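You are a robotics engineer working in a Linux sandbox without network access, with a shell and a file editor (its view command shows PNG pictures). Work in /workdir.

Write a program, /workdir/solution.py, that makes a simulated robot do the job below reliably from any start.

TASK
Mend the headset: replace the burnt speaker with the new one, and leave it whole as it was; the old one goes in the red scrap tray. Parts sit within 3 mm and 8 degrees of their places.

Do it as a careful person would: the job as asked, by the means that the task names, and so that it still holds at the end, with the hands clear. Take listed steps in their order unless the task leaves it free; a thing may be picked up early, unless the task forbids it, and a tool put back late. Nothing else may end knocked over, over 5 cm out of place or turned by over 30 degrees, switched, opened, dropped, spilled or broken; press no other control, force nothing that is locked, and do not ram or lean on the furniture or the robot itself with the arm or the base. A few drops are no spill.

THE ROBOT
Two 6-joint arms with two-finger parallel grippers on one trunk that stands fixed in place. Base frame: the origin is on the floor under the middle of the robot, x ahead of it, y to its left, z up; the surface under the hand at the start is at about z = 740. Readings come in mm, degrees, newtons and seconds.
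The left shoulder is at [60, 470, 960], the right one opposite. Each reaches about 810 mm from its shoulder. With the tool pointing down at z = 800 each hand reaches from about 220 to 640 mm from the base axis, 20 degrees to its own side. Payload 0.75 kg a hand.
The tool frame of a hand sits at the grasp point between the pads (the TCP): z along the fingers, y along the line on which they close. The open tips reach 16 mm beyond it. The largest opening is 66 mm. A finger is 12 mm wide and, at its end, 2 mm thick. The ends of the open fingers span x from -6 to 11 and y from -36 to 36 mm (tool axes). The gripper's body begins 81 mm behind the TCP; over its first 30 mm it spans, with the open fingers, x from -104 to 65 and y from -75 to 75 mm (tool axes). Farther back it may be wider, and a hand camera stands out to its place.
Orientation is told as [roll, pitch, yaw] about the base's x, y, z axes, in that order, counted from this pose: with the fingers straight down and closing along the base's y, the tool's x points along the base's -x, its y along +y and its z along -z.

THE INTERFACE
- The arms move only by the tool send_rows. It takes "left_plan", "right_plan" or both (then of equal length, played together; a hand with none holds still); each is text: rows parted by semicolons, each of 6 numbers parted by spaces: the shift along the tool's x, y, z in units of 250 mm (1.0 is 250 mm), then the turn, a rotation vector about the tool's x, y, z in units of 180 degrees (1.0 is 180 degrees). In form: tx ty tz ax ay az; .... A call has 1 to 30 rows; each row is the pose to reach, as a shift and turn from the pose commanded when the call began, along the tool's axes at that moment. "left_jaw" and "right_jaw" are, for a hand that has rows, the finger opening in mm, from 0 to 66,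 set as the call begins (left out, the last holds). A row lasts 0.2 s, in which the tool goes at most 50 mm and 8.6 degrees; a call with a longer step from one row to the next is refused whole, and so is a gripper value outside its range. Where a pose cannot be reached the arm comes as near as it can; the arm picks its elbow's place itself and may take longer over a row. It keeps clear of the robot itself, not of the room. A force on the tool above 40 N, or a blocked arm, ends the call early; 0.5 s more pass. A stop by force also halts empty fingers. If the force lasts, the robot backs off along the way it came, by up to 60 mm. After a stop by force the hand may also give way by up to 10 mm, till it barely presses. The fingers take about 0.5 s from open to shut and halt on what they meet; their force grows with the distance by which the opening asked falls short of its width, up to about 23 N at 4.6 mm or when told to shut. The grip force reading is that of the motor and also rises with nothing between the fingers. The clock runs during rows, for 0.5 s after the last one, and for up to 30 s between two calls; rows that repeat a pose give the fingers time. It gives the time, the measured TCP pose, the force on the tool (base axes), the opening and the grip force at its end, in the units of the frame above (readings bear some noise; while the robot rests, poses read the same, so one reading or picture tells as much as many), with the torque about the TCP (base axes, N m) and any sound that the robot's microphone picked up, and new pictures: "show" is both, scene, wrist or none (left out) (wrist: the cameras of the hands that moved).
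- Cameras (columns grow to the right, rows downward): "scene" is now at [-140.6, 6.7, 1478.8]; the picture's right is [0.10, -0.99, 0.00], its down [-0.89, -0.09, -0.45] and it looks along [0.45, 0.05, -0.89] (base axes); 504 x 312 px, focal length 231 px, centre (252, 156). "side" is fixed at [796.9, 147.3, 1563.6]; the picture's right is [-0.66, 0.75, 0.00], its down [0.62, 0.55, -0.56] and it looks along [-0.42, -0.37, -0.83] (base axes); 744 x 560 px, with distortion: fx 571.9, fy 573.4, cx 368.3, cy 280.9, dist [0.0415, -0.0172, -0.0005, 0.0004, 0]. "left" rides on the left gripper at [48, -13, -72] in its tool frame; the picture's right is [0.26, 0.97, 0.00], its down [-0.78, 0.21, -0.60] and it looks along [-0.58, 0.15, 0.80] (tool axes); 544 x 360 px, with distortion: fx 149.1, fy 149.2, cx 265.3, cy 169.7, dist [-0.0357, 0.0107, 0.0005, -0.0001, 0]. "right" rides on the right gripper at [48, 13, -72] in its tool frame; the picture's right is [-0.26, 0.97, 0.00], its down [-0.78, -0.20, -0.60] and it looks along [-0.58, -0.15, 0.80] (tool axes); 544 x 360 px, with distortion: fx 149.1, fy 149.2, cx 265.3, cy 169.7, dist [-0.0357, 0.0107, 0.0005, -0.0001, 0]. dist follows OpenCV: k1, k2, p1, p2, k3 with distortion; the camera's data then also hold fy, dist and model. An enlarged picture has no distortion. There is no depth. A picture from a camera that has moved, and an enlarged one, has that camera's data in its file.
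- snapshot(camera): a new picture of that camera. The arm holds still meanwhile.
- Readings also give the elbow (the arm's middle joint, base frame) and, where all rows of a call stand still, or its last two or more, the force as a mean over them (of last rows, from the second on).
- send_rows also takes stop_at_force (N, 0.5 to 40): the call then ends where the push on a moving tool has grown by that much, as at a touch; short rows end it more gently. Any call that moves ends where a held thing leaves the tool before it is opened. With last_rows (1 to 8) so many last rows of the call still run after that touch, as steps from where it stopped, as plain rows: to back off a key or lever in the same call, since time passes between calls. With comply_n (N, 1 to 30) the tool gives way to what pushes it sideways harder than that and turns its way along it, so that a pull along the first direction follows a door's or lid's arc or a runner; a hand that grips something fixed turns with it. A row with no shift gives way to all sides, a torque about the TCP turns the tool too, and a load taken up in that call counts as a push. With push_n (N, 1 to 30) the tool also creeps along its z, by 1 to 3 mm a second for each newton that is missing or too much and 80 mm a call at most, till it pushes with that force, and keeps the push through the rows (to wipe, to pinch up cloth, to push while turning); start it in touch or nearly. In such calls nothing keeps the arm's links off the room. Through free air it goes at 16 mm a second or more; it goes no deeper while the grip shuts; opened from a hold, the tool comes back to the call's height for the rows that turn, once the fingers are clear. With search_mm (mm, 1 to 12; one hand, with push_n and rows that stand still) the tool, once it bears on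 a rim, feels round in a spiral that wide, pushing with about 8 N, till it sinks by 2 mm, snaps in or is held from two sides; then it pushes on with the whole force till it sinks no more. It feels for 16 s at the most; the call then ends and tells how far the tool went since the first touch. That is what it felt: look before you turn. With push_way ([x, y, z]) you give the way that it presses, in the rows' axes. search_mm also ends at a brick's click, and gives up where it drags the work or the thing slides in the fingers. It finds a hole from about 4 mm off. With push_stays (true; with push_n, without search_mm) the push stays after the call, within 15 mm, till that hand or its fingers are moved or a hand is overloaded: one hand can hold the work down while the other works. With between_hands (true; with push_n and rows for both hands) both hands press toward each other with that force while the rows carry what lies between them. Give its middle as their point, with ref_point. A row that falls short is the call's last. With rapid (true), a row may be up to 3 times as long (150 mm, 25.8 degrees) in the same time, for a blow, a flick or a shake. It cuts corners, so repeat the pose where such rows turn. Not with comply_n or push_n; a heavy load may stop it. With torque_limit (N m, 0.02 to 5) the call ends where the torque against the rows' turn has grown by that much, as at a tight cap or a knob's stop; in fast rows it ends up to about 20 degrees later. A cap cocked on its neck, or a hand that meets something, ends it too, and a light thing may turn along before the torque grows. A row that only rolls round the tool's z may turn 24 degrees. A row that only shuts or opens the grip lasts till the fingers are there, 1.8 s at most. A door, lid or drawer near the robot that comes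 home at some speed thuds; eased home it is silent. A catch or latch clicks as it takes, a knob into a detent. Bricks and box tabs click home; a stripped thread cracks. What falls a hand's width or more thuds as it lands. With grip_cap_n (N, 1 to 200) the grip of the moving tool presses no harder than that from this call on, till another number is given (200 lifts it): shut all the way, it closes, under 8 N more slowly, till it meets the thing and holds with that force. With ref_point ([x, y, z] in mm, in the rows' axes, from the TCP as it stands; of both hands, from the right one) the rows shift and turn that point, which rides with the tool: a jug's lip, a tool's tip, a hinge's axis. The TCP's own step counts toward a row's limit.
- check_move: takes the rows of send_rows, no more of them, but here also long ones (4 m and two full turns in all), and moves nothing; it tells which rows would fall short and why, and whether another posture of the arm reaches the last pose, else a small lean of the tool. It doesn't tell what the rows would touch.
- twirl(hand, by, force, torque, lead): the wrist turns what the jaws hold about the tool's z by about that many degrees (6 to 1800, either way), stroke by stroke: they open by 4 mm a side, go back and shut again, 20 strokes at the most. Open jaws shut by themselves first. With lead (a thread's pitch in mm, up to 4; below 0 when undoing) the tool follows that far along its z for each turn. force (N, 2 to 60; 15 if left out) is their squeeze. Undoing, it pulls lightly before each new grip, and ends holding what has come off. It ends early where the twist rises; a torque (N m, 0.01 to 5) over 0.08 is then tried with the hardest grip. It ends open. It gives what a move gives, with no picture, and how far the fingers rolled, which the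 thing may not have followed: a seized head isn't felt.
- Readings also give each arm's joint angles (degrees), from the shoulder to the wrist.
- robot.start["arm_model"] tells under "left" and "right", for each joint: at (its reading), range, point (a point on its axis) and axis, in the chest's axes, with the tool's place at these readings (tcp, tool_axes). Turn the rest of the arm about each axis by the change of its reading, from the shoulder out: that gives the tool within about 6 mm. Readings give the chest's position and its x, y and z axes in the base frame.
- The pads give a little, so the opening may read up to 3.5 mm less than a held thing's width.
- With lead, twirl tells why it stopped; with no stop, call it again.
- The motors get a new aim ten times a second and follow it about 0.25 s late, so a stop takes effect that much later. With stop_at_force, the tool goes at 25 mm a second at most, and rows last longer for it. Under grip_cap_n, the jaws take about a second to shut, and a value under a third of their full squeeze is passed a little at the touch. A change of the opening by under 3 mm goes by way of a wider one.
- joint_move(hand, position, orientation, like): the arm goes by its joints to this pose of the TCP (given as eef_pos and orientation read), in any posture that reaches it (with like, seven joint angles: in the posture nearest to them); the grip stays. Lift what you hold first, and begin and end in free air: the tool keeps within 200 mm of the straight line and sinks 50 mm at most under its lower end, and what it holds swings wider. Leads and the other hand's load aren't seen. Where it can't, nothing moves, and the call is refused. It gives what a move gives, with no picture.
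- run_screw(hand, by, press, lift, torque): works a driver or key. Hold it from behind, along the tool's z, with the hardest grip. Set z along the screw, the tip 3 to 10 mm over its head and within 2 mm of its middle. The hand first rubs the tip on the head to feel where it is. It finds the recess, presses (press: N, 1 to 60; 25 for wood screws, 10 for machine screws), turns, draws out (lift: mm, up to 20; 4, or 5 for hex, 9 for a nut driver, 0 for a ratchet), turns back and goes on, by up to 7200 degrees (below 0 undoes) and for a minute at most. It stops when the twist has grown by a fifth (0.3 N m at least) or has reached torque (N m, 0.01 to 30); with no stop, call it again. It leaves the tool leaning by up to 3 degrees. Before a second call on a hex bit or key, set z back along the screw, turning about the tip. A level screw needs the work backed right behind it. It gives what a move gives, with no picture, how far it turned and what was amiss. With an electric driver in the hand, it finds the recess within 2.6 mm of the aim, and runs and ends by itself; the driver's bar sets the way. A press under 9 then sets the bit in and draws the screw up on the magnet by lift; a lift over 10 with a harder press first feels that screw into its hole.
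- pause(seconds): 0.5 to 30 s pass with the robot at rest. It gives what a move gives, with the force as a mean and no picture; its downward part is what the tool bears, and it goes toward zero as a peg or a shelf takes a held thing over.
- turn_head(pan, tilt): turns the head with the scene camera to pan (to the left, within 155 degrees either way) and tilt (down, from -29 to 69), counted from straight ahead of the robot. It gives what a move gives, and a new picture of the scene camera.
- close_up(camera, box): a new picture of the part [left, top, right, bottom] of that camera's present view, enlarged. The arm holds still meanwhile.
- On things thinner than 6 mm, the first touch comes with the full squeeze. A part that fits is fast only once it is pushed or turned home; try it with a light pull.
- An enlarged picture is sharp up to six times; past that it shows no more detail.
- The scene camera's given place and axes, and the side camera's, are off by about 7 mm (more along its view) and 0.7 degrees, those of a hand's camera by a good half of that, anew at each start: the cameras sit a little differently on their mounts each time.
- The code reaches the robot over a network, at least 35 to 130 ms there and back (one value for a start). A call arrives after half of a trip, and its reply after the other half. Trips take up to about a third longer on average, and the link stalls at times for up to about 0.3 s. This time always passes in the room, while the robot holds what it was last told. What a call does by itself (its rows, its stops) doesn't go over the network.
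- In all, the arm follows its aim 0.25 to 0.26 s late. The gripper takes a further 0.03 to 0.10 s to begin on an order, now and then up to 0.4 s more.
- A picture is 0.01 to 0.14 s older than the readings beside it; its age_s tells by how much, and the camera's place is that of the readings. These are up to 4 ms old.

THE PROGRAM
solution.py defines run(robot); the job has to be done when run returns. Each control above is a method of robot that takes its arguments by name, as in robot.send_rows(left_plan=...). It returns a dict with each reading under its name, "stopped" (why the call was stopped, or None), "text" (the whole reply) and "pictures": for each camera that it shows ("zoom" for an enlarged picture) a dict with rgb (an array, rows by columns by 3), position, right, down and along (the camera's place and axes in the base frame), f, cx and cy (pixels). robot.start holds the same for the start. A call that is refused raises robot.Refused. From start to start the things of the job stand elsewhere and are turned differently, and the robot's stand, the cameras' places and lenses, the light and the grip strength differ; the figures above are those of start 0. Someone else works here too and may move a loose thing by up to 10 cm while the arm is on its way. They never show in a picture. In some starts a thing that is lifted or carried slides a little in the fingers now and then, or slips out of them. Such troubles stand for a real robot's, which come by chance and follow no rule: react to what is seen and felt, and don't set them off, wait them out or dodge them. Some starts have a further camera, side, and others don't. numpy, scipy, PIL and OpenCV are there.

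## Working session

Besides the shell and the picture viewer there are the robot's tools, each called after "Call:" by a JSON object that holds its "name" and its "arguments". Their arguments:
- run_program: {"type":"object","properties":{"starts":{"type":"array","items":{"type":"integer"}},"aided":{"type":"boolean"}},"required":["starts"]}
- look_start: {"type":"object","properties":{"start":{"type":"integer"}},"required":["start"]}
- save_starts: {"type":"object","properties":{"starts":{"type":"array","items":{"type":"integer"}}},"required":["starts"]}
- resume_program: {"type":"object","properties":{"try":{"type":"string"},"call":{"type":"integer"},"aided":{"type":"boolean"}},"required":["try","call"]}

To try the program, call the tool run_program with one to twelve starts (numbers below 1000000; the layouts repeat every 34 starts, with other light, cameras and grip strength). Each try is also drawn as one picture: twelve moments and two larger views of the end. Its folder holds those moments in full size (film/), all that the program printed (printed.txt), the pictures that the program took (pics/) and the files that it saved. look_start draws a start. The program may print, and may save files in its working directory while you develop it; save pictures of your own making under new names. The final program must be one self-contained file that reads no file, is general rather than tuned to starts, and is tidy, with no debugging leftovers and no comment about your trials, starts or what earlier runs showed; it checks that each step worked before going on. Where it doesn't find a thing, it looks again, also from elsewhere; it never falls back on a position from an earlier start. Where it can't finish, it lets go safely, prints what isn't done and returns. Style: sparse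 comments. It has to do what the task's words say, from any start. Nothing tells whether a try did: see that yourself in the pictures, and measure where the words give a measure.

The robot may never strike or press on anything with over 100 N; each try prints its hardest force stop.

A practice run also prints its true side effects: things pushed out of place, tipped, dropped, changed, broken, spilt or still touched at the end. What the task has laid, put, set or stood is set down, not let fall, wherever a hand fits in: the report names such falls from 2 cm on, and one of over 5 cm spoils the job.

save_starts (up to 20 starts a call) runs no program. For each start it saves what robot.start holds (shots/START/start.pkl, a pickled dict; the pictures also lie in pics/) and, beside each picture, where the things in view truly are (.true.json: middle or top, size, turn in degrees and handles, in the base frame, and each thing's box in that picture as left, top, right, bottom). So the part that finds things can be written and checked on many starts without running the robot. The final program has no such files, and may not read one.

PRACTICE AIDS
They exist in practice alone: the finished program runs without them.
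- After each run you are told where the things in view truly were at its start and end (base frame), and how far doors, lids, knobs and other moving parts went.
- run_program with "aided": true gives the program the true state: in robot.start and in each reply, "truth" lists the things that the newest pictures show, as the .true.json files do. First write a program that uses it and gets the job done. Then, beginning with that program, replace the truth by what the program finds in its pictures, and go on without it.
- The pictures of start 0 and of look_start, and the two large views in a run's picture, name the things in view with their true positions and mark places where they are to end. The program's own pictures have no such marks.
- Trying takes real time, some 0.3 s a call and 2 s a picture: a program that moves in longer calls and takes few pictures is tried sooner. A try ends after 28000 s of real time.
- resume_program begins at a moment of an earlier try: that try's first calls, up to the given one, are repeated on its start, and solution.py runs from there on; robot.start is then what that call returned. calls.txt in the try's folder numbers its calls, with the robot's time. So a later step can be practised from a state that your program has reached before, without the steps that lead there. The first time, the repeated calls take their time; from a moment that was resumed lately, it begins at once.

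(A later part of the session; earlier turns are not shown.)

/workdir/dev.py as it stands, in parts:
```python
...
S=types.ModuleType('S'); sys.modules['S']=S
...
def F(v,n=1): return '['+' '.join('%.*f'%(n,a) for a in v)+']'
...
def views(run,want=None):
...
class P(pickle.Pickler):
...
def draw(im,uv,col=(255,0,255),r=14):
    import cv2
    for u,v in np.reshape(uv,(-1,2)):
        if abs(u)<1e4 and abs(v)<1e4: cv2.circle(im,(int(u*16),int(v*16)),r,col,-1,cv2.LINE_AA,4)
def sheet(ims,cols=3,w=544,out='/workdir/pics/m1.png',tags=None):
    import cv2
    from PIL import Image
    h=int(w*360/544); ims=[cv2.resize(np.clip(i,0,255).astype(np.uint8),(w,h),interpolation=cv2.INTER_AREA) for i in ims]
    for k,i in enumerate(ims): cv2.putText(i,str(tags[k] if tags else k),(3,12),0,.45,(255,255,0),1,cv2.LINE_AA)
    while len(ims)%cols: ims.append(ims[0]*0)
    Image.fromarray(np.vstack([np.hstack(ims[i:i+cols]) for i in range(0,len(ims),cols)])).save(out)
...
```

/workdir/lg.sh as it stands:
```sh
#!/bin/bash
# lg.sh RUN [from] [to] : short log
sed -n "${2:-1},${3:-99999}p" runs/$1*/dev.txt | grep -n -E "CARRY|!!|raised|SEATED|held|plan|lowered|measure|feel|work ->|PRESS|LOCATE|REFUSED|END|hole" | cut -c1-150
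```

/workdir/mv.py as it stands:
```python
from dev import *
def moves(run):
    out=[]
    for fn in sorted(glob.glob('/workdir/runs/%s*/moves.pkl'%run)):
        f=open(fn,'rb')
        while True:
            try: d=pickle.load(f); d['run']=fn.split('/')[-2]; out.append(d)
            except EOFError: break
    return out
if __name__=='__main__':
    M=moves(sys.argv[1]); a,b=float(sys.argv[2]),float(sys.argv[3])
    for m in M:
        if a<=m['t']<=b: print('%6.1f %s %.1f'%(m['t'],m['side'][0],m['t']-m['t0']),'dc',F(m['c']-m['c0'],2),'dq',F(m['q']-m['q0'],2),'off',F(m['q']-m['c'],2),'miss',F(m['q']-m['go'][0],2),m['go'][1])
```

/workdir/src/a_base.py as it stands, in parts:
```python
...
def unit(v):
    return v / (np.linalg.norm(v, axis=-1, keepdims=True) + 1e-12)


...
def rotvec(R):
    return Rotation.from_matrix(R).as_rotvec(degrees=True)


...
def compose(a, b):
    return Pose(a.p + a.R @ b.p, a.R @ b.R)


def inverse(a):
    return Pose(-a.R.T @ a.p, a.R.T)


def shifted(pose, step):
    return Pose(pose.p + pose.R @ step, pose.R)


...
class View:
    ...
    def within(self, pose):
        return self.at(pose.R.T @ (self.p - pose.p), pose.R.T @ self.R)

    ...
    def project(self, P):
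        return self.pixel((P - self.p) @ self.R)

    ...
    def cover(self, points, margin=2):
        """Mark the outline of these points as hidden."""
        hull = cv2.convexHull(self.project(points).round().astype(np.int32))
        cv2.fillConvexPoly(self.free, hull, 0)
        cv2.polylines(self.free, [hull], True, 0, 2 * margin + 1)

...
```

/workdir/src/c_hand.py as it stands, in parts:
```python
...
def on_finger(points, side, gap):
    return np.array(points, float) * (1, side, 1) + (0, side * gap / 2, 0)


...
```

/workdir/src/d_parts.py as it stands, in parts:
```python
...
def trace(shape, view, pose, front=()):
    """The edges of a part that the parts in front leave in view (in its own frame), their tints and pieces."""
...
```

```bash
cd /workdir && cat > g1.py <<'E'
from mv import *
M=moves(sys.argv[1])
rows=[]
for i,m in enumerate(M):
    if m['go'][1]=='glide':
        dc=m['c']-m['c0']; dq=m['q']-m['q0']; off0=m['q0']-m['c0']; J=m['J']
        e=J[:3]@(dq-dc)
        rad=S.unit(np.cross(J[:3,0],[0,0,1]))*np.sign(1); tan=S.unit(J[:3,0])
        rows.append(np.r_[dc,dq,off0,e@rad,e@tan,e[2],m['q'][2],(J[:3]@dc)[2]])
R=np.array(rows); print(len(R))
dc,dq,off=R[:,:6],R[:,6:12],R[:,12:18]
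ok=(off[:,1]<.7)&(dc[:,1]>0.1)
print('J2 ready',ok.sum())
for name,s in(('ready',ok),('not',~ok)):
    print(name,'mean',F(R[s,18:21].mean(0),2),'std',F(R[s,18:21].std(0),2),'mad',F(1.48*np.median(abs(R[s,18:21]-np.median(R[s,18:21],0)),0),2))
    print('  joint res mad',F(1.48*np.median(abs((dq-dc)[s]-np.median((dq-dc)[s],0)),0),3))
for lo,hi in((15,35),(35,50),(50,70),(70,120)):
    s=ok&(R[:,21]>lo)&(R[:,21]<=hi)
    if s.sum()>3: print(lo,hi,s.sum(),'mad',F(1.48*np.median(abs(R[s,18:21]-np.median(R[s,18:21],0)),0),2),'jr',F(1.48*np.median(abs((dq-dc)[s]-np.median((dq-dc)[s],0)),0),3))
E
python3 g1.py 043; python3 mv.py 043_start5 255 279 | cut -c1-150
```

```text
266
J2 ready 145
ready mean [-0.02 0.04 0.46] std [0.46 0.42 1.08] mad [0.38 0.34 0.84]
  joint res mad [0.041 0.122 0.117 0.071 0.124 0.106]
not mean [-0.20 -0.13 1.18] std [0.83 0.86 1.75] mad [0.99 0.77 2.06]
  joint res mad [0.075 0.173 0.270 0.091 0.200 0.097]
50 70 70 mad [0.47 0.27 0.80] jr [0.033 0.108 0.144 0.039 0.102 0.065]
70 120 63 mad [0.37 0.39 0.84] jr [0.048 0.145 0.094 0.108 0.126 0.140]
 255.8 l 1.1 dc [-7.47 10.03 -15.45 2.11 7.25 -4.07] dq [-7.82 8.42 -15.27 2.39 6.75 -4.46] off [-0.32 0.40 0.99 0.03 -0.35 -0.25] miss [-0.43 0.06 0.
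 257.0 l 1.2 dc [-7.39 8.07 -15.55 2.18 7.44 -4.15] dq [-7.43 7.82 -15.07 2.05 7.33 -3.83] off [-0.36 0.15 1.48 -0.10 -0.46 0.08] miss [-0.47 -0.19 0.
 257.9 l 0.9 dc [0.24 0.52 0.21 -0.11 -1.06 0.09] dq [0.43 0.76 -0.48 0.11 -0.07 -0.06] off [-0.17 0.40 0.79 0.13 0.53 -0.08] miss [-0.04 0.05 -0.05 0
 259.7 l 1.8 dc [0.38 -5.43 11.33 -0.78 -15.37 0.82] dq [0.47 -3.46 10.31 -0.68 -15.06 0.54] off [-0.14 2.42 -0.31 0.26 0.73 -0.40] miss [0.00 0.21 -0
 260.6 l 0.9 dc [0.25 2.38 0.95 -0.28 -1.46 0.47] dq [0.30 0.33 1.10 -0.45 -1.52 0.82] off [-0.09 0.37 -0.16 0.09 0.68 -0.04] miss [0.05 0.02 -0.24 0.
 261.9 l 1.3 dc [-0.03 0.47 0.64 0.02 -1.11 -0.03] dq [0.09 0.40 0.66 -0.13 -0.98 0.13] off [-0.05 0.36 -0.07 0.04 0.60 0.04] miss [0.09 0.40 0.66 -0.
 262.7 l 0.8 dc [0.12 0.33 0.38 -0.20 -0.71 0.28] dq [-0.00 0.40 0.40 -0.01 -0.80 0.01] off [-0.18 0.43 -0.05 0.23 0.51 -0.24] miss [-0.00 0.40 0.40 -
 264.1 l 1.4 dc [-1.01 -3.98 1.36 2.56 -2.19 -2.44] dq [-0.71 -2.14 1.45 1.88 -2.40 -1.75] off [0.08 2.26 0.14 -0.45 0.12 0.51] miss [-0.03 0.05 0.10 
 265.0 l 0.9 dc [0.50 2.43 0.85 -0.34 -1.42 0.47] dq [0.23 0.49 0.90 0.64 -1.37 -0.59] off [-0.19 0.32 0.18 0.54 0.17 -0.55] miss [-0.05 -0.04 0.13 0.
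 266.3 l 1.3 dc [0.02 0.49 -5.48 -1.75 7.97 1.30] dq [0.09 0.44 -4.72 -1.89 7.82 1.55] off [-0.16 0.32 0.96 0.34 -0.12 -0.16] miss [-0.01 -0.04 0.13 0
 267.2 l 0.9 dc [0.25 0.51 1.70 -0.30 -1.80 0.45] dq [0.29 0.47 1.20 -0.58 -1.98 0.61] off [-0.12 0.28 0.45 0.07 -0.30 -0.01] miss [0.03 -0.07 0.36 -0
 268.4 l 1.2 dc [0.23 0.31 0.89 -0.37 -1.19 0.53] dq [0.29 0.20 0.41 -0.56 -0.53 0.56] off [-0.08 0.38 -0.07 -0.21 0.52 0.10] miss [0.29 0.20 0.41 -0.
 269.3 l 0.9 dc [0.17 0.39 0.49 -0.29 -0.88 0.42] dq [0.20 0.46 0.50 -0.23 -0.96 0.47] off [-0.04 0.45 -0.05 -0.15 0.44 0.15] miss [0.20 0.46 0.50 -0.
 270.6 l 1.3 dc [-0.91 -3.22 -2.82 1.15 3.45 -1.45] dq [-0.77 -1.24 -2.19 1.09 3.22 -1.40] off [0.03 2.39 0.67 -0.10 0.06 0.15] miss [-0.07 0.19 -0.24
 271.6 l 1.0 dc [0.50 2.34 1.75 -0.52 -1.84 0.65] dq [0.43 0.35 1.07 -0.52 -1.62 0.50] off [-0.04 0.40 -0.02 -0.09 0.28 0.00] miss [0.11 0.03 -0.13 -0
 272.8 l 1.2 dc [0.16 0.35 0.75 -0.26 -1.10 0.38] dq [0.12 0.31 0.84 -0.19 -1.06 0.18] off [-0.15 0.37 0.12 0.06 0.17 -0.23] miss [0.12 0.31 0.84 -0.1
 273.6 l 0.8 dc [0.26 0.36 0.33 -0.43 -0.68 0.62] dq [0.29 0.36 0.36 -0.20 -0.71 0.43] off [-0.13 0.37 0.15 0.29 0.14 -0.42] miss [0.29 0.36 0.36 -0.2
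 274.9 l 1.3 dc [0.00 0.29 0.02 -0.02 -0.31 0.02] dq [0.06 0.24 0.15 -0.15 -0.24 0.10] off [-0.12 0.39 0.18 0.27 0.18 -0.39] miss [0.06 0.24 0.15 -0.1
 275.8 l 0.9 dc [0.00 0.29 0.01 -0.02 -0.30 0.02] dq [-0.04 0.24 0.01 0.04 -0.05 -0.08] off [-0.16 0.34 0.18 0.33 0.44 -0.49] miss [-0.04 0.24 0.01 0.
 276.7 l 0.9 dc [0.00 0.29 0.01 -0.02 -0.30 0.02] dq [0.06 0.36 0.00 -0.36 -0.46 0.39] off [-0.11 0.40 0.17 -0.01 0.28 -0.13] miss [0.06 0.36 0.00 -0.
 277.6 l 0.9 dc [0.00 0.30 0.00 -0.02 -0.30 0.02] dq [-0.01 0.18 0.14 -0.01 -0.32 0.01] off [-0.11 0.29 0.30 -0.00 0.26 -0.14] miss [-0.01 0.18 0.14 -
 278.4 l 0.8 dc [0.00 0.30 -0.00 -0.02 -0.30 0.02] dq [-0.01 0.05 0.04 0.03 -0.29 -0.03] off [-0.13 0.03 0.35 0.05 0.27 -0.19] miss [-0.01 0.05 0.04 0
```

```bash
cd /workdir && sed -n 1130,1260p runs/043_start5/dev.txt | cut -c1-150
```

```text
 680.3    fit PLATE [-0.1 0.9 776.3] t[0.5 0.1] y-1.3 d [0.8 0.8 -1.5] q0.85
 680.3    fit CUP [-1.1 -0.5 770.7] t[0.6 1.9] y-2.0 d [0.1 -0.6 -1.2] q0.52
 680.3  SEATED True [-0.1 0.9 776.3] t[0.5 0.1] y-1.3 TRUE [1 2 775] t0 y-91.0 cup [-1.1 -0.5 770.7] t[0.6 1.9] y-2.0
 680.3 === CARRY pin call 723
 680.3  PICK ['pin']
 680.3   plan left cost 9.1 yaw -60 lean 20 turn -70 off [-0.7 1.3 3.7] goal [22.8 21.6 772.6]
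 682.9   l go [-0.4 1.0 796.6] miss [0.1 -0.9 -1.2]  
 684.1   l go [69.4 43.1 799.5] miss [2.8 4.3 -2.6]  
 685.4   l go [138.1 99.3 799.5] miss [1.9 4.7 -2.4]  
 686.3   l go [138.1 99.3 799.5] miss [-1.3 1.3 -3.0]  
 689.5   grip 18 -> 17.7
 689.5   look #143 0.96 jump [-0.6 -2.0 2.6]
 689.5   zoom #144 call 730
 689.5     fit RACK_TOP [132.8 116.7 766.9] t[-0.1 0.2] y-0.1 d [0.9 -0.0 -0.1] q1.00
 689.5   hole filled True
 689.5   measure True [132.7 96.7 766.4] t[-0.1 0.2] y-0.1 TRUE [134 97 762] t0 y-19.0
 689.5   CLOSE_IN
 691.0    l go [138.9 99.3 799.5] miss [-0.3 0.1 -1.7]  
 691.9    l go [135.8 98.7 790.5] miss [-0.5 0.2 -1.1]  
 691.9    zoom #145 call 733
 691.9      fit RACK_TOP [132.1 116.7 766.0] t[-0.1 0.3] y-0.1 d [-0.7 -0.0 -0.9] q1.00
 691.9    hole filled True
 691.9    measure True [132.0 96.7 765.6] t[-0.1 0.3] y-0.1 TRUE [134 97 762] t0 y-19.0
 693.0    l glide [-2.3 -0.6 -5.8] miss [0.6 0.5 -0.0] at [133.6 98.8 783.5]
 693.9    l glide [-2.3 -0.8 -5.0] miss [0.0 -0.3 0.9] at [131.3 97.6 779.4]
 693.9    zoom #146 call 736
 693.9      fit RACK_TOP [132.7 116.7 766.1] t[-0.2 0.4] y-0.0 d [0.7 -0.0 0.0] q1.00
 693.9    hole filled True
 693.9    measure True [132.7 96.6 765.6] t[-0.2 0.4] y-0.0 TRUE [134 97 762] t0 y-19.0
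 695.0   l glide [-0.0 -0.0 -3.4] miss [-0.2 0.2 0.0] at [131.1 97.8 776.1]
 695.9   l glide [-0.0 -0.0 -3.4] miss [0.2 -0.2 -0.0] at [131.3 97.6 772.7]
 696.8   l glide [-0.0 -0.0 -3.4] miss [-0.2 0.0 -0.7] at [131.1 97.6 768.6]
 696.8   lowered, short -0.7
 699.5   grip 0 -> 7.6
 701.2   l go [130.7 96.7 772.6] miss [-0.3 -0.3 -1.1]  
 702.1   l go [130.7 96.7 777.6] miss [-1.3 0.3 -2.4]  
 702.9   l go [130.7 96.7 783.6] miss [-0.9 0.1 -1.6]  
 702.9  INSERT
 703.9   l go [129.8 96.9 808.3] miss [-0.6 0.6 -0.5]  
 705.6   l go [29.3 23.3 808.3] miss [-1.7 -2.2 -0.4]  
 705.6   look #147 0.82 jump [2.3 3.1 -2.7]
 705.6   zoom #148 call 748
 705.6     fit HELD_PIN [29.0 23.6 807.3] t[-18.4 16.4] y-129.6 d [0.0 -0.2 -1.0] q0.60
 705.6   held [-2.1 -0.1 4.5] [27.4 21.7 801.8] t[-18.4 16.4] y-69.3 TRUE [26 22 803] t2 y-104.0
 705.6     fit PLATE [1.6 1.6 776.7] t[0.0 0.0] y-1.5 d [1.7 0.7 0.4] q0.85
 705.6   CLOSE_IN
 707.8    l go [33.6 25.2 810.5] miss [-2.7 -2.3 -0.5]  
 708.7    l go [30.4 25.2 801.5] miss [-0.0 0.5 -2.0]  
 708.7    zoom #149 call 751
 708.7      fit HELD_PIN [28.2 22.6 807.0] t[14.0 -12.4] y-130.1 d [0.0 -0.6 4.7] q0.69
 708.7    held [-2.1 -0.5 -1.1] [29.5 24.0 801.3] t[14.0 -12.4] y-69.9 TRUE [28 23 796] t23 y-102.0
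 708.7      fit PLATE [1.8 1.7 777.5] t[0.4 -0.0] y-1.9 d [0.2 0.0 0.8] q0.95
 710.3    l go [34.0 24.9 805.3] miss [3.4 3.1 -1.1]  
 711.2    l go [30.8 25.0 796.3] miss [-0.2 0.1 -1.7]  
 711.2    zoom #150 call 754
 711.2      fit HELD_PIN [29.9 23.5 802.0] t[0.9 -0.6] y-130.0 d [0.1 -0.7 4.7] q0.76
 711.2    held [-2.1 -0.5 -1.0] [29.9 23.6 796.0] t[0.9 -0.6] y-69.8 TRUE [28 22 792] t5 y-104.0
 711.2      fit PLATE [1.7 1.5 776.7] t[0.4 0.1] y-1.6 d [-0.1 -0.2 -0.8] q0.94
 712.4    l glide [-2.2 -0.4 -5.2] miss [0.4 0.9 0.5] at [28.8 25.6 789.9]
 713.3    l glide [-2.2 -0.9 -5.5] miss [-0.2 -0.4 1.0] at [26.5 24.3 785.4]
 713.3    zoom #151 call 757
 713.3      fit HELD_PIN [25.5 23.1 792.6] t[0.6 -0.6] y-130.0 d [0.1 -0.7 4.7] q0.79
 713.3    held [-2.1 -0.5 -1.0] [25.5 23.2 786.6] t[0.6 -0.6] y-69.7 TRUE [23 22 782] t5 y-104.0
 713.3      fit PLATE [1.6 1.7 776.3] t[0.3 0.1] y-1.6 d [-0.1 0.3 -0.4] q0.94
 714.6    l go [33.8 25.0 804.0] miss [1.1 1.0 -1.3]  
 715.5    l go [30.6 25.0 795.0] miss [0.6 -0.3 0.2]  
 715.5    zoom #152 call 760
 715.5      fit HELD_PIN [30.1 23.7 802.8] t[0.9 -0.6] y-130.0 d [0.2 -0.8 4.7] q0.72
 715.5    held [-2.1 -0.6 -1.1] [30.2 23.8 796.8] t[0.9 -0.6] y-69.8 TRUE [28 22 792] t4 y-104.0
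 715.5      fit PLATE [1.6 1.8 776.6] t[0.3 0.2] y-1.6 d [0.0 0.1 0.3] q0.89
 716.7    l glide [-2.9 0.3 -6.0] miss [-0.4 1.0 -3.2] at [27.9 26.0 786.0]
 717.6    l glide [-1.3 -1.0 -1.8] miss [0.9 1.5 -1.4] at [27.5 26.4 782.8]
 717.6    zoom #153 call 763
 717.6      fit HELD_PIN [26.9 25.2 791.1] t[7.3 -4.0] y-130.0 d [0.1 -0.7 4.8] q0.83
 717.6    held [-1.4 -0.6 -1.5] [27.3 25.9 785.1] t[7.3 -4.0] y-69.7 TRUE [25 24 780] t5 y-104.0
 717.6      fit PLATE [1.7 1.8 777.1] t[0.1 0.1] y-1.4 d [0.1 -0.0 0.5] q0.98
 719.0    l go [33.1 24.2 804.4] miss [2.2 2.3 -1.1]  
 719.9    l go [29.9 24.3 795.4] miss [-0.0 0.4 -1.5]  
 719.9    zoom #154 call 766
 719.9      fit HELD_PIN [29.4 23.9 795.0] t[-21.4 17.8] y-129.6 d [-0.0 -0.2 -1.0] q0.63
 719.9    held [-2.1 -0.0 4.5] [27.6 21.7 789.7] t[-21.4 17.8] y-69.3 TRUE [27 22 791] t3 y-104.0
 719.9      fit PLATE [1.1 1.7 775.9] t[0.3 0.0] y-1.5 d [-0.6 -0.1 -1.3] q0.87
 721.1    l glide [1.8 5.6 -1.6] miss [-3.2 -0.3 -5.8] at [28.5 30.0 786.6]
 722.0    l glide [1.6 0.3 0.8] miss [-1.0 0.8 -0.9] at [29.1 31.0 786.5]
 722.0    zoom #155 call 769
 722.0      fit HELD_PIN [29.3 30.4 788.9] t[-20.8 17.9] y-129.6 d [0.0 -0.2 -1.0] q0.60
 722.0    held [-2.1 -0.1 4.5] [27.5 28.3 783.6] t[-20.8 17.9] y-69.3 TRUE [26 28 784] t4 y-104.0
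 722.0      fit PLATE [1.6 1.8 777.1] t[0.2 0.1] y-1.8 d [0.5 0.1 1.2] q0.82
 723.3   l glide [-0.0 -0.0 -2.3] miss [-0.1 -0.1 2.7] at [29.0 30.9 786.9]
 723.3   lowered, short 9.6
 723.3   work -1 4.5
 724.2    l go [29.1 31.0 785.1] miss [0.0 0.9 -2.0] f1.0 F[-0 0 1]
 725.1    l go [29.1 31.0 781.2] miss [0.3 -0.1 1.7] f0.0 
 726.0    l go [29.1 31.0 781.1] miss [0.4 -0.1 1.7] f1.7 F[-4 4 4]
 726.8    l go [29.1 31.0 781.0] miss [0.5 -0.2 1.7] f3.4 F[-6 6 8]
 727.7    l go [29.1 31.0 782.7] miss [0.5 -0.3 0.2] f0.0 
 727.7   work -> False
 727.7   zoom #156 call 776
 727.7     fit HELD_PIN [30.1 29.8 785.3] t[-21.0 18.1] y-129.4 d [-0.1 -0.1 -0.8] q0.61
 727.7   held [-2.1 -0.0 4.2] [28.2 27.7 780.0] t[-21.0 18.1] y-69.1 TRUE [27 28 781] t4 y-104.0
 727.7     fit PLATE [2.2 0.7 776.8] t[-0.1 0.3] y-1.7 d [0.6 -1.1 -0.3] q1.00
 727.7   work -1 15
 728.9    l go [29.1 31.0 781.1] miss [0.5 -0.2 1.7] f1.0 F[-1 1 3]
 729.8    l go [29.1 31.0 781.1] miss [0.6 -0.2 1.7] f2.7 F[-2 3 7]
 730.6    l go [29.1 31.0 781.0] miss [0.6 -0.3 1.7] f4.4 F[-2 2 8]
 731.5    l go [29.1 31.0 780.9] miss [0.6 -0.2 1.7] f6.1 F[-4 2 11]
 732.4    l go [29.1 31.0 780.8] miss [0.5 -0.4 1.0] f7.8 F[-2 2 12]
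 733.3    l go [29.1 31.0 780.0] miss [0.6 -0.5 1.8] f8.8 F[-4 4 13]
 734.2    l go [29.1 31.0 780.0] miss [0.6 -0.6 1.2] f10.6 F[-2 2 16]
 735.1    l go [29.1 31.0 779.4] miss [0.5 -0.7 -0.1] f11.8 F[-4 3 16]
 736.0    l go [29.1 31.0 777.5] miss [-0.1 2.0 -7.3] f11.8 F[2 -2 12]
 736.0    raised Lost 
 736.0   raised Lost 
 737.6  grip 18 -> 17.7
 739.5  l go [28.4 37.9 835.0] miss [0.8 -0.4 0.1]  
 741.4  grip 66 -> 65.8
 741.4  LOCATE ['pin']
 741.4   look #157 0.98 jump [1.3 -0.1 -0.0]
 741.4   zoom #158 call 791
 741.4     fit PIN [26.0 15.9 789.3] t[10.3 -0.5] y-68.8 d [-0.7 -14.4 -3.2] q0.37
 741.4     fit PIN [26.0 15.9 789.3] t[10.3 -0.5] y-68.8 d [-0.7 -14.4 -3.2] q0.37
 741.4     fit PIN [27.7 31.5 778.4] t[-2.0 -5.4] y-68.8 d [1.0 1.2 -6.1] q0.39
 741.4     fit PIN [28.8 37.0 772.3] t[-16.6 12.1] y-69.1 d [2.1 6.7 -4.2] q0.45
 741.4     fit PIN [22.8 23.6 763.0] t[2.2 1.0] y-68.8 d [-3.8 -6.7 2.5] q0.41
 741.4     search [-18 38 792]0.65 [26 8 793]0.64 [26 8 793]0.64 [64 -19 760]0.62
 741.4   zoom #159 call 792
 741.4     fit PIN [-19.4 36.0 791.2] t[4.7 5.8] y-69.1 d [-1.2 -2.1 -0.7] q0.40
 741.4     fit PIN [-18.1 37.1 792.5] t[5.5 5.0] y-68.8 d [0.1 -1.0 0.1] q0.45
 741.4     fit PIN [-23.2 33.6 787.5] t[0.1 7.2] y-68.8 d [-4.9 -4.5 3.0] q0.40
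 741.4     fit PIN [-12.1 40.6 772.8] t[-23.2 -13.6] y-69.0 d [6.1 2.5 -3.7] q0.35
 741.4     fit PIN [-25.5 33.2 758.1] t[2.4 -1.4] y-68.8 d [-7.2 -4.9 -2.4] q0.36
```

```bash
cd /workdir && cat ov.py | head -40; python3 ov.py 3 520 HELD_PIN 16 043_start5:148,149,150,151,153,154
```

```text
"""ov.py COLS W HALF run:idx,idx  -> crops round the last fit of the named shape with overlay"""
from dev import *
import cv2
cols=int(sys.argv[1]); w=int(sys.argv[2]); name=sys.argv[3]; half=int(sys.argv[4]); ims=[];tags=[]
for a in sys.argv[5:]:
    r,ks=a.split(':'); ks=[int(k) for k in ks.split(',')]
    for d in views(r,lambda d:d['k'] in ks):
        v=d['view']; im=(255*(v.rgb.clip(0,255)/255)**.8).astype(np.uint8)
        fits=[f for f in d['fits'] if name=='all' or f[0].startswith(name)]
        c=v.project(fits[0][1].p) if half and fits else v.size/2
        hw=half or v.size[0]/2; z=w/2/hw
        M=np.array([[z,0,w/2-z*c[0]],[0,z,w*180/544-z*c[1]]]); im=cv2.warpAffine(im,M,(w,int(w*360/544)),flags=cv2.INTER_CUBIC)
        if name=='PIN': v.free[:]=1
        for f,col in zip(fits,[(0,255,0),(255,0,255),(255,255,0),(0,255,255)]*3):
            e=S.trace(eval('S.'+f[0]),v,f[1])[0]
            if len(e): draw(im,v.project(e[:,0]@f[1].R.T+f[1].p)@M[:,:2].T+M[:,2],col,16)
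        ims.append(im); tags.append(f"{r[-10:]}:{d['k']} "+' '.join('%.2f'%f[2] for f in fits))
sheet(ims,cols,w,tags=tags)
```

View /workdir/pics/m1.png

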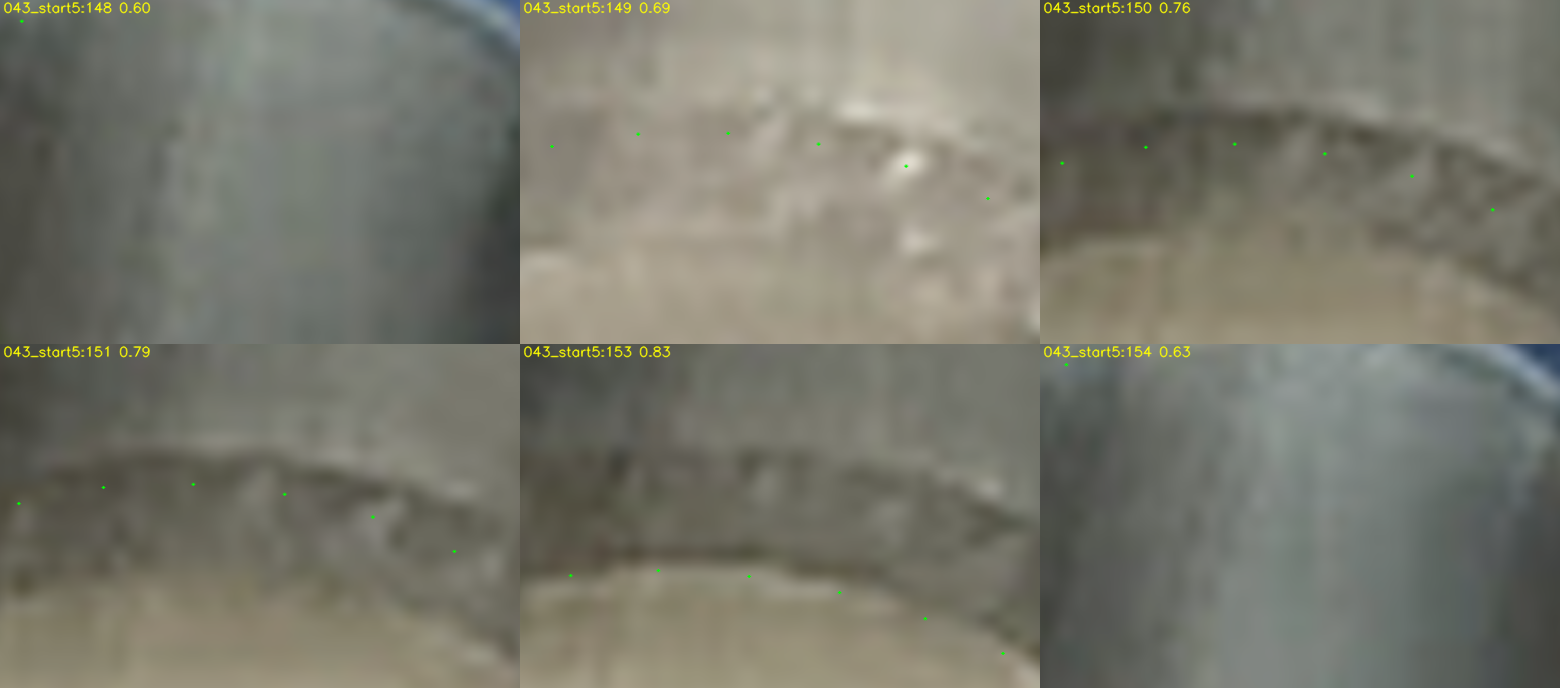

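```bash
cd /workdir && python3 ov.py 3 520 HELD_PIN 130 043_start5:146,148,149,151,153,154
```

```text
(no output)
```

View /workdir/pics/m1.png

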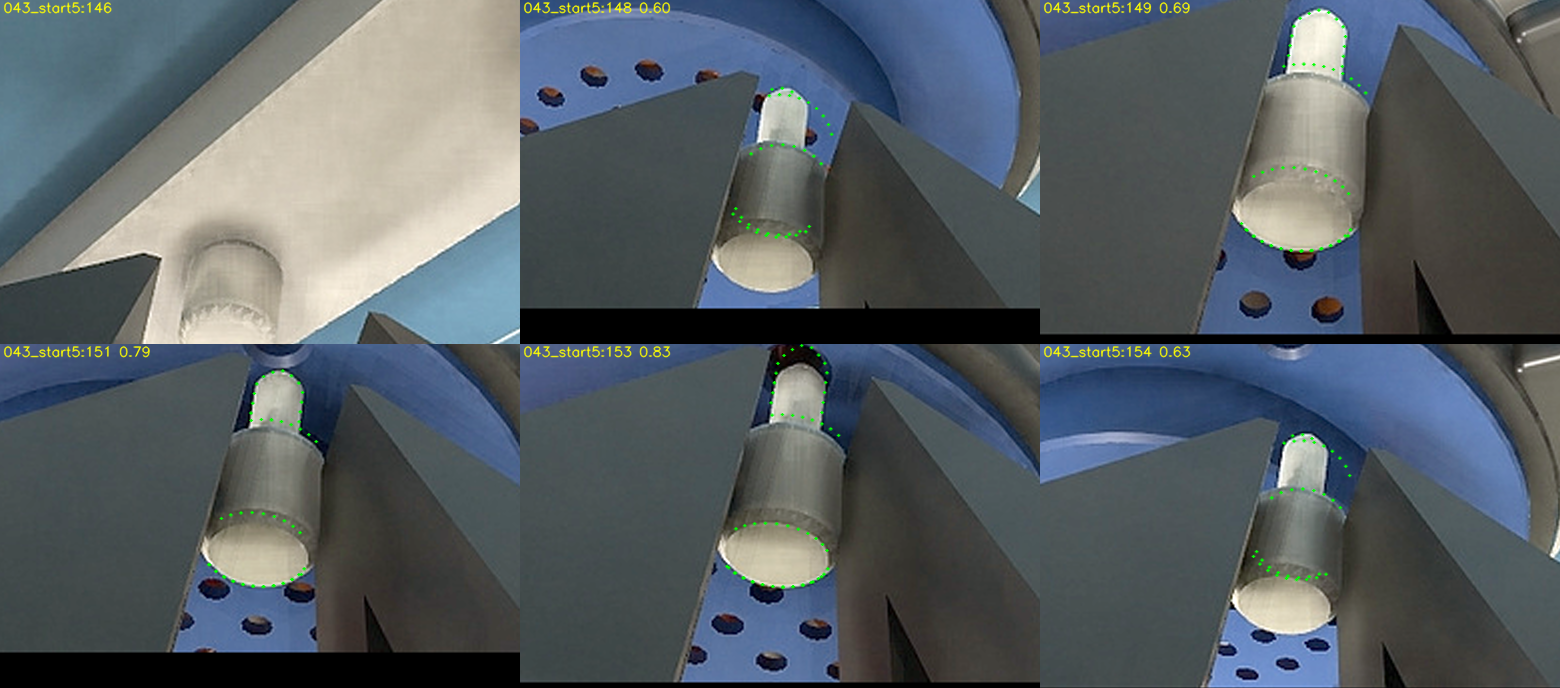

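```bash
cd /workdir && nproc && cat dev.py | head -70; sed -n 48,68p runs/043_start5/dev.txt | cut -c1-150; ./lg.sh 043_start8 | tail -22
```

```text
2
"""dev helpers: exec the src parts into one namespace, log pictures, checkpoint."""
import glob,pickle,sys,types,os
import numpy as np
np.set_printoptions(precision=2,suppress=True,linewidth=220)
S=types.ModuleType('S'); sys.modules['S']=S
for f in sorted(glob.glob('/workdir/src/*.py')): exec(compile(open(f).read(),f,'exec'),S.__dict__)
def log(*a):
    with open('dev.txt','a') as f: print(*a,file=f)
def F(v,n=1): return '['+' '.join('%.*f'%(n,a) for a in v)+']'
def st(h,tag=''):
    p,R=h.pose(); r=h.reply
    extra=' | '.join(l for l in r['text'].split('\n') if not l.startswith(('left','right','time','chest','head')))
    log(f"{r['time']:.1f}",h.side[0],tag,F(p),'off',F(h.q-h.command),'F',F(r[h.side+'_contact_force'],0),'gap',h.gap,r['stopped'] or '',extra)
def keep(tag,view,h=None,**kw):
    v=S.copy.copy(view); v.rgb=np.round(v.rgb/v.gain).astype(np.uint8); v.free=np.packbits(v.free>.5,axis=1); v.packed=True; v.blurred={}
    d=dict(tag=tag,view=v,**kw)
    if h is not None: d.update(pose=h.pose(),q=h.q.copy(),gap=h.gap,side=h.side,error=h.error.copy(),mount=h.mount,time=h.reply['time'])
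    with open('views.pkl','ab') as f: pickle.dump(d,f)
    return view
def views(run,want=None):
    out=[]
    if not run.startswith('runs'): run=glob.glob('/workdir/runs/%s*'%run)[0]
    with open(run+'/views.pkl','rb') as f:
        k=-1
        while True:
            try: d=pickle.load(f)
            except EOFError: return out
            k+=1; d['k']=k
            if want and not want(d): continue
            v=d['view']
            if v.rgb.ndim<3: v.rgb=S.cv2.imdecode(v.rgb,1)
            if getattr(v,'packed',False): v.free=np.unpackbits(v.free,axis=1)[:,:v.rgb.shape[1]]
            if not hasattr(v,'gain'): v.gain=np.array([.85,.8,.8])
            v.rgb=v.rgb.astype(np.float32)*np.float32(v.gain); v.free=v.free.astype(np.float32); v.blurred={}; out.append(d)
class P(pickle.Pickler):
    def persistent_id(s,o): return 'robot' if o is s.robot else None
def save(name,obj,robot,t=None):
    with open(name+'.ckpt','wb') as f: p=P(f); p.robot=robot; p.dump(obj)
    log('CHECKPOINT',name,t)
def restore(path,robot):
    u=pickle.Unpickler(open('/workdir/runs/'+path+'.ckpt','rb')); u.persistent_load=lambda i:robot
    return u.load()
def draw(im,uv,col=(255,0,255),r=14):
    import cv2
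    for u,v in np.reshape(uv,(-1,2)):
        if abs(u)<1e4 and abs(v)<1e4: cv2.circle(im,(int(u*16),int(v*16)),r,col,-1,cv2.LINE_AA,4)
def sheet(ims,cols=3,w=544,out='/workdir/pics/m1.png',tags=None):
    import cv2
    from PIL import Image
    h=int(w*360/544); ims=[cv2.resize(np.clip(i,0,255).astype(np.uint8),(w,h),interpolation=cv2.INTER_AREA) for i in ims]
    for k,i in enumerate(ims): cv2.putText(i,str(tags[k] if tags else k),(3,12),0,.45,(255,255,0),1,cv2.LINE_AA)
    while len(ims)%cols: ims.append(ims[0]*0)
    Image.fromarray(np.vstack([np.hstack(ims[i:i+cols]) for i in range(0,len(ims),cols)])).save(out)
def overlay(view,shape,pose,hidden=(),im=None,col=(0,255,0)):
    if im is None: im=np.ascontiguousarray((255*(view.rgb.clip(0,255)/255)**.8).astype(np.uint8))
    e=S.trace(shape,view,pose,hidden)[0]
    if len(e): draw(im,view.project(e[:,0]@pose.R.T+pose.p),col,12)
    return im
def PS(pose):
    r=S.rotvec(S.swing(S.UP,pose.R[:,2])); return F(pose.p)+' t'+F(r[:2])+' y%.1f'%S.bearing((S.swing(pose.R[:,2],S.UP)@pose.R)[:,0])
  36.1   CLOSE_IN
  37.8    l go [15.2 33.0 809.2] miss [-1.3 0.4 -2.2]  
  38.6    l glide [-0.8 -0.3 -3.8] miss [1.5 -0.3 2.4] at [14.6 32.8 805.5]
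  39.5    l glide [-3.2 0.4 -7.4] miss [-0.8 -0.6 -0.1] at [10.6 32.5 798.0]
  40.5   l glide [-0.0 -0.0 -3.4] miss [0.1 -0.1 0.3] at [10.7 32.4 794.9]
  41.3   l glide [-0.0 -0.0 -3.4] miss [0.1 -0.0 -0.1] at [10.8 32.4 791.4]
  42.2   l glide [-0.0 -0.0 -3.4] miss [0.2 -0.1 -0.5] at [11.0 32.3 787.5]
  43.1   l glide [-0.0 -0.0 -3.4] miss [-0.7 0.4 -0.6] at [10.3 32.8 783.4]
  43.9   l glide [-0.0 -0.0 -3.4] miss [0.1 -0.1 2.1] at [10.4 32.6 782.1]
  43.9   lowered, short 1.2
  46.6   grip 0 -> 15.5
  46.6   work 1 20
  47.5    l go [11.1 32.2 783.7] miss [-0.4 0.1 -0.8] f-1.0 F[4 -2 -5]
  48.4    l go [11.1 32.2 784.7] miss [-0.2 -0.1 -0.7] f-1.8 F[4 -6 -4]
  49.3    l go [11.1 32.2 785.8] miss [-0.3 0.0 -1.4] f-2.5 F[3 -4 -5]
  50.1    l go [11.1 32.2 786.2] miss [-0.3 0.0 -1.4] f-3.9 F[1 -2 -5]
  51.0    l go [11.1 32.2 786.6] miss [-0.1 -0.1 -0.8] f-5.3 F[1 -2 -5]
  52.5    !! stopped (left hand): the held thing left the tool; the commanded pose is now the measured one 
  52.5    l go [11.1 32.2 787.6] miss [4.2 -2.4 9.4] f-6.1 F[1 1 0]
  52.5    raised Lost 
  52.5   raised Lost 
312: 182.6    measure True [23.4 22.5 772.1] t[0.1 -0.1] y-0.1 TRUE [23 23 769] t0 y-90.0
318: 184.5    measure True [23.4 22.4 771.3] t[0.1 0.0] y-0.1 TRUE [23 23 769] t0 y-90.0
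324: 186.4    measure True [23.3 22.8 771.3] t[0.1 0.1] y-0.0 TRUE [23 23 769] t0 y-90.0
330: 188.5    measure True [23.6 22.6 771.7] t[0.0 0.2] y-0.1 TRUE [23 23 769] t0 y-90.0
333: 190.3   lowered, short 5.3
334: 190.3   raised Lost 
339: 193.9   plan left cost 5.3 yaw -120 lean 20 turn 50 off [0.8 1.3 3.7] goal [134.4 136.3 762.8]
346: 197.3   measure True [23.7 22.7 771.9] t[0.2 -0.0] y-0.0 TRUE [23 23 769] t0 y-90.0
352: 198.7    measure True [23.8 22.5 772.6] t[-0.0 -0.1] y-0.2 TRUE [23 23 769] t0 y-90.0
358: 200.6    measure True [23.7 22.7 771.5] t[0.0 0.1] y-0.1 TRUE [23 23 769] t0 y-90.0
360: 201.6   lowered, short 10.6
361: 201.6   raised Lost 
366: 204.9   plan left cost 5.3 yaw -120 lean 20 turn 50 off [0.8 1.3 3.7] goal [134.4 136.3 762.8]
373: 208.3   measure True [23.7 22.8 771.9] t[0.2 0.0] y-0.1 TRUE [23 23 769] t0 y-90.0
379: 209.7    measure True [23.8 22.7 772.2] t[0.1 0.0] y-0.1 TRUE [23 23 769] t0 y-90.0
385: 211.6    measure True [23.8 22.6 771.5] t[0.0 0.1] y-0.2 TRUE [23 23 769] t0 y-90.0
391: 213.5    measure True [23.6 22.6 771.6] t[-0.0 0.1] y-0.0 TRUE [23 23 769] t0 y-90.0
397: 215.4    measure True [23.8 22.5 771.5] t[-0.0 0.2] y-0.0 TRUE [23 23 769] t0 y-90.0
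399: 216.4   lowered, short 12.1
400: 216.4   raised Lost 
404: 219.8  raised Trouble the pin does not stay in the fingers or in its place
408:END real 401 s, calls 248
```

```bash
cd /workdir && cat > t1.py <<'E'
from dev import *
import cv2
ims=[];tags=[]
for d in views('043_start5',lambda d:d['k'] in (144,145,146)):
    v=d['view']; im=(255*(v.rgb.clip(0,255)/255)**1.3).astype(np.uint8)
    f=d['fits'][0]
    for sh,P,col in((S.RACK_TOP,f[1],(0,255,0)),(S.PIN[:2],S.shifted(f[1],S.RACK_HOLES[1]-.5*S.UP),(255,0,255))):
        e=S.trace(sh,v,P)[0]; draw(im,v.project(e[:,0]@P.R.T+P.p),col,16)
    ims.append(im); tags.append(str(d['k']))
sheet(ims,3,544,tags=tags)
E
python3 t1.py
```

```text
(no output)
```

View /workdir/pics/m1.png

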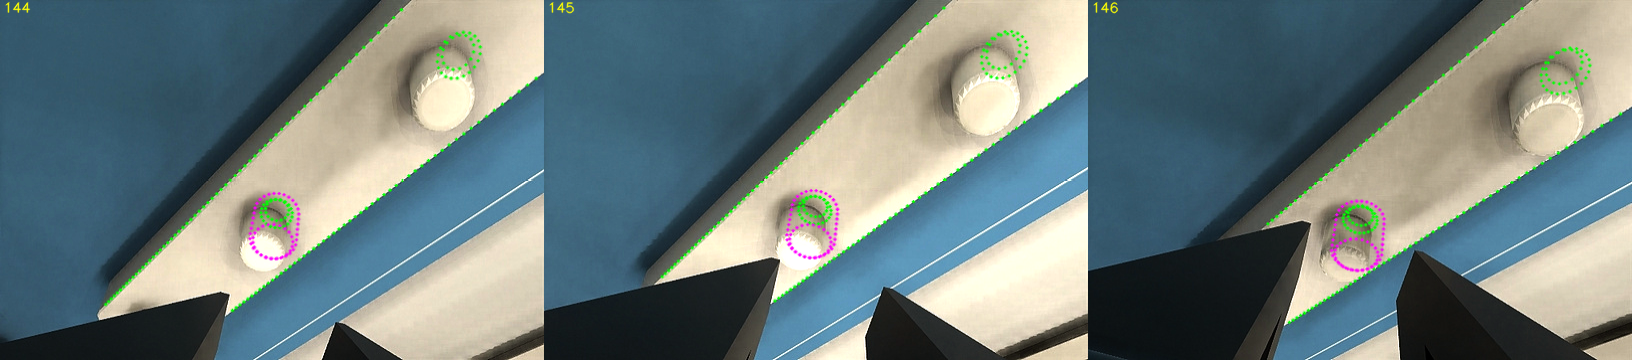

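```bash
cd /workdir && cat > t2.py <<'E'
from dev import *
import cv2,time
prev=None
for run in sys.argv[1:]:
  for d in views(run,lambda d:any(f[0]=='HELD_PIN' for f in d['fits'])):
    v=d['view']; f=[f for f in d['fits'] if f[0]=='HELD_PIN'][0]
    hp=d['pose']; local=v.within(hp); local.free=np.ones_like(local.free)
    for hull in S.FINGER: local.cover(S.on_finger(hull,np.sign(local.p[1]),d['gap']),1)
    g=S.compose(S.inverse(hp),f[3])
    out=[]
    for doubt,grain in(((.15,.4,2,1,12,.1),(1,1,.7,90,3,90)),((1.5,.25,2,1,12,.1),(1,1,.7,90,3,90)),((3,.25,3,1,12,.1),(1,1,1,90,4,90))):
        t=time.time()
        h,q=S.fit(S.HELD_PIN,local.within(g),S.HERE,doubt,grain=grain)
        tip=S.shifted(h,-15.5*S.UP).p
        out.append('%s sw%3.0f tip%s q%.2f'%(F(h.p),S.rotvec(h.R)[1],F(tip[[0,2]]),q))
    print(run[:3],d['k'],' | '.join(out))
E
python3 t2.py 043_start5
```

```text
043 43 [0.1 -0.1 -0.6] sw  1 tip[-0.2 -16.1] q0.95 | [0.3 -0.0 -0.8] sw  1 tip[0.1 -16.3] q0.95 | [0.4 -0.0 -0.8] sw  1 tip[0.1 -16.3] q0.96
043 44 [0.1 -0.0 -0.6] sw  1 tip[-0.2 -16.1] q0.98 | [0.5 0.1 -0.9] sw  1 tip[0.2 -16.4] q0.94 | [0.5 0.1 -0.9] sw  1 tip[0.2 -16.4] q0.94
043 45 [0.0 -0.1 -0.5] sw  0 tip[-0.0 -16.0] q0.93 | [0.4 0.0 -0.8] sw  1 tip[0.2 -16.3] q0.96 | [0.4 0.0 -0.8] sw  1 tip[0.2 -16.3] q0.96
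043 46 [0.1 -0.0 -0.6] sw -7 tip[2.1 -15.9] q0.81 | [1.7 0.3 -1.8] sw  1 tip[1.5 -17.3] q0.77 | [1.6 0.2 -1.8] sw -5 tip[3.0 -17.2] q0.80
043 53 [-0.1 -0.0 -1.1] sw  8 tip[-2.1 -16.5] q0.91 | [-0.7 -0.1 -0.6] sw  8 tip[-2.8 -16.0] q0.88 | [-0.7 -0.1 -0.6] sw  8 tip[-2.8 -16.0] q0.90
043 54 [-0.1 0.0 -1.1] sw  8 tip[-2.1 -16.4] q0.97 | [-0.4 -0.0 -0.8] sw  8 tip[-2.4 -16.2] q0.93 | [-0.4 -0.0 -0.8] sw  8 tip[-2.4 -16.2] q0.93
043 55 [-0.0 -0.1 0.8] sw 11 tip[-3.0 -14.4] q0.69 | [4.1 -0.0 -2.0] sw-15 tip[8.1 -17.0] q0.58 | [4.9 0.1 -2.6] sw-14 tip[8.8 -17.6] q0.56
043 56 [-0.0 0.0 -1.1] sw  7 tip[-2.0 -16.5] q0.93 | [-0.0 0.0 -1.1] sw  7 tip[-2.0 -16.4] q0.93 | [-0.0 0.0 -1.1] sw  7 tip[-2.0 -16.5] q0.93
043 57 [-0.1 0.0 -1.1] sw  8 tip[-2.1 -16.5] q0.97 | [-0.5 -0.0 -0.8] sw  8 tip[-2.5 -16.1] q0.93 | [-0.5 -0.0 -0.8] sw  8 tip[-2.5 -16.1] q0.93
043 58 [-0.1 0.0 -1.0] sw  8 tip[-2.1 -16.4] q0.83 | [-0.6 -0.1 -0.7] sw  7 tip[-2.5 -16.0] q0.81 | [-0.6 -0.1 -0.6] sw  7 tip[-2.6 -16.0] q0.79
043 59 [-0.1 -0.0 -1.1] sw  8 tip[-2.1 -16.4] q0.92 | [-0.4 -0.1 -0.8] sw  7 tip[-2.4 -16.2] q0.93 | [-0.4 -0.1 -0.8] sw  7 tip[-2.4 -16.1] q0.92
043 60 [-0.0 0.0 -1.1] sw  7 tip[-1.9 -16.4] q0.96 | [-0.1 0.0 -1.0] sw  7 tip[-2.0 -16.4] q0.92 | [-1.2 -0.2 0.9] sw -3 tip[-0.5 -14.6] q0.63
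043 61 [0.0 0.4 -1.3] sw -4 tip[1.1 -16.8] q0.56 | [0.7 0.0 -1.8] sw  2 tip[0.1 -17.3] q0.65 | [2.2 0.2 7.3] sw 18 tip[-2.7 -7.4] q0.67
043 73 [0.0 0.0 -0.5] sw  1 tip[-0.3 -16.0] q0.83 | [0.3 0.1 -0.7] sw  2 tip[-0.2 -16.2] q0.83 | [0.3 0.1 -0.7] sw  2 tip[-0.1 -16.2] q0.83
043 74 [0.0 -0.0 -0.4] sw  1 tip[-0.2 -15.9] q0.83 | [0.2 0.0 -0.6] sw  1 tip[-0.0 -16.1] q0.83 | [0.2 0.0 -0.6] sw  1 tip[-0.0 -16.1] q0.83
043 75 [0.1 -0.0 -0.4] sw  1 tip[-0.1 -15.9] q0.86 | [0.5 0.1 -0.8] sw  1 tip[0.1 -16.3] q0.88 | [0.5 0.1 -0.8] sw  1 tip[0.2 -16.3] q0.89
043 76 [0.0 0.0 -0.4] sw  2 tip[-0.4 -15.9] q0.65 | [1.4 0.2 -1.6] sw -6 tip[3.1 -17.0] q0.82 | [1.6 0.3 -1.7] sw -6 tip[3.2 -17.2] q0.82
043 83 [0.1 -0.1 -0.3] sw 10 tip[-2.7 -15.6] q0.90 | [0.3 -0.1 -0.6] sw 11 tip[-2.5 -15.9] q0.92 | [0.5 -0.0 -0.7] sw 11 tip[-2.5 -16.0] q0.90
043 84 [0.1 -0.1 -0.3] sw 11 tip[-2.8 -15.6] q0.95 | [0.3 -0.0 -0.6] sw 11 tip[-2.6 -15.8] q0.92 | [0.3 -0.0 -0.6] sw 11 tip[-2.6 -15.8] q0.92
043 85 [0.1 -0.1 -0.3] sw 11 tip[-2.9 -15.6] q0.92 | [0.4 0.0 -0.7] sw 11 tip[-2.6 -15.9] q0.88 | [0.4 0.0 -0.7] sw 11 tip[-2.5 -15.9] q0.88
043 86 [0.1 -0.1 -0.3] sw 11 tip[-2.9 -15.5] q0.97 | [0.4 -0.0 -0.6] sw 11 tip[-2.6 -15.8] q0.97 | [0.4 -0.0 -0.7] sw 11 tip[-2.6 -15.9] q0.95
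043 87 [0.1 -0.1 -0.3] sw 11 tip[-2.9 -15.5] q0.92 | [0.6 0.0 -0.8] sw 11 tip[-2.3 -16.1] q0.92 | [0.6 0.0 -0.9] sw 11 tip[-2.3 -16.1] q0.93
043 88 [0.1 0.0 -0.4] sw -2 tip[0.7 -15.9] q0.79 | [1.2 0.2 -1.4] sw -1 tip[1.4 -16.9] q0.78 | [1.7 0.3 -1.9] sw  3 tip[1.0 -17.4] q0.78
043 148 [0.0 -0.1 -1.1] sw-26 tip[6.7 -15.1] q0.66 | [3.5 0.0 2.2] sw  1 tip[3.4 -13.3] q0.94 | [3.6 0.0 2.1] sw  1 tip[3.4 -13.4] q0.94
043 149 [0.0 -0.6 4.7] sw -5 tip[1.3 -10.8] q0.70 | [3.3 -0.0 2.4] sw  0 tip[3.2 -13.1] q0.92 | [3.3 -0.0 2.3] sw  0 tip[3.3 -13.2] q0.90
043 150 [0.1 -0.7 4.7] sw -4 tip[1.2 -10.8] q0.75 | [3.5 -0.0 2.2] sw  0 tip[3.4 -13.3] q0.90 | [3.6 -0.0 2.1] sw  0 tip[3.5 -13.4] q0.90
043 151 [0.1 -0.7 4.7] sw -4 tip[1.3 -10.8] q0.79 | [3.4 -0.0 2.3] sw  1 tip[3.2 -13.2] q0.97 | [3.5 -0.0 2.2] sw  1 tip[3.3 -13.3] q0.97
043 152 [0.0 -0.8 4.6] sw -5 tip[1.3 -10.8] q0.75 | [3.5 -0.0 2.2] sw  1 tip[3.4 -13.3] q0.96 | [3.6 -0.0 2.1] sw  1 tip[3.5 -13.4] q0.96
043 153 [0.1 -0.7 4.8] sw  4 tip[-0.9 -10.7] q0.83 | [3.4 -0.0 2.3] sw  1 tip[3.2 -13.2] q0.97 | [3.6 0.0 2.2] sw  1 tip[3.3 -13.3] q0.97
043 154 [-0.0 -0.2 -1.0] sw-24 tip[6.2 -15.2] q0.64 | [3.3 -0.1 2.3] sw  1 tip[3.1 -13.2] q0.97 | [3.5 -0.0 2.2] sw  1 tip[3.2 -13.3] q0.97
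043 155 [-0.0 -0.3 -0.9] sw-24 tip[6.1 -15.2] q0.62 | [3.4 -0.0 2.3] sw  1 tip[3.2 -13.2] q0.98 | [3.6 0.0 2.2] sw  1 tip[3.3 -13.3] q0.98
043 156 [-0.1 -0.1 -0.8] sw-24 tip[6.2 -15.0] q0.59 | [3.4 0.0 2.4] sw  1 tip[3.1 -13.1] q0.93 | [3.5 0.0 2.3] sw  1 tip[3.3 -13.2] q0.92
```

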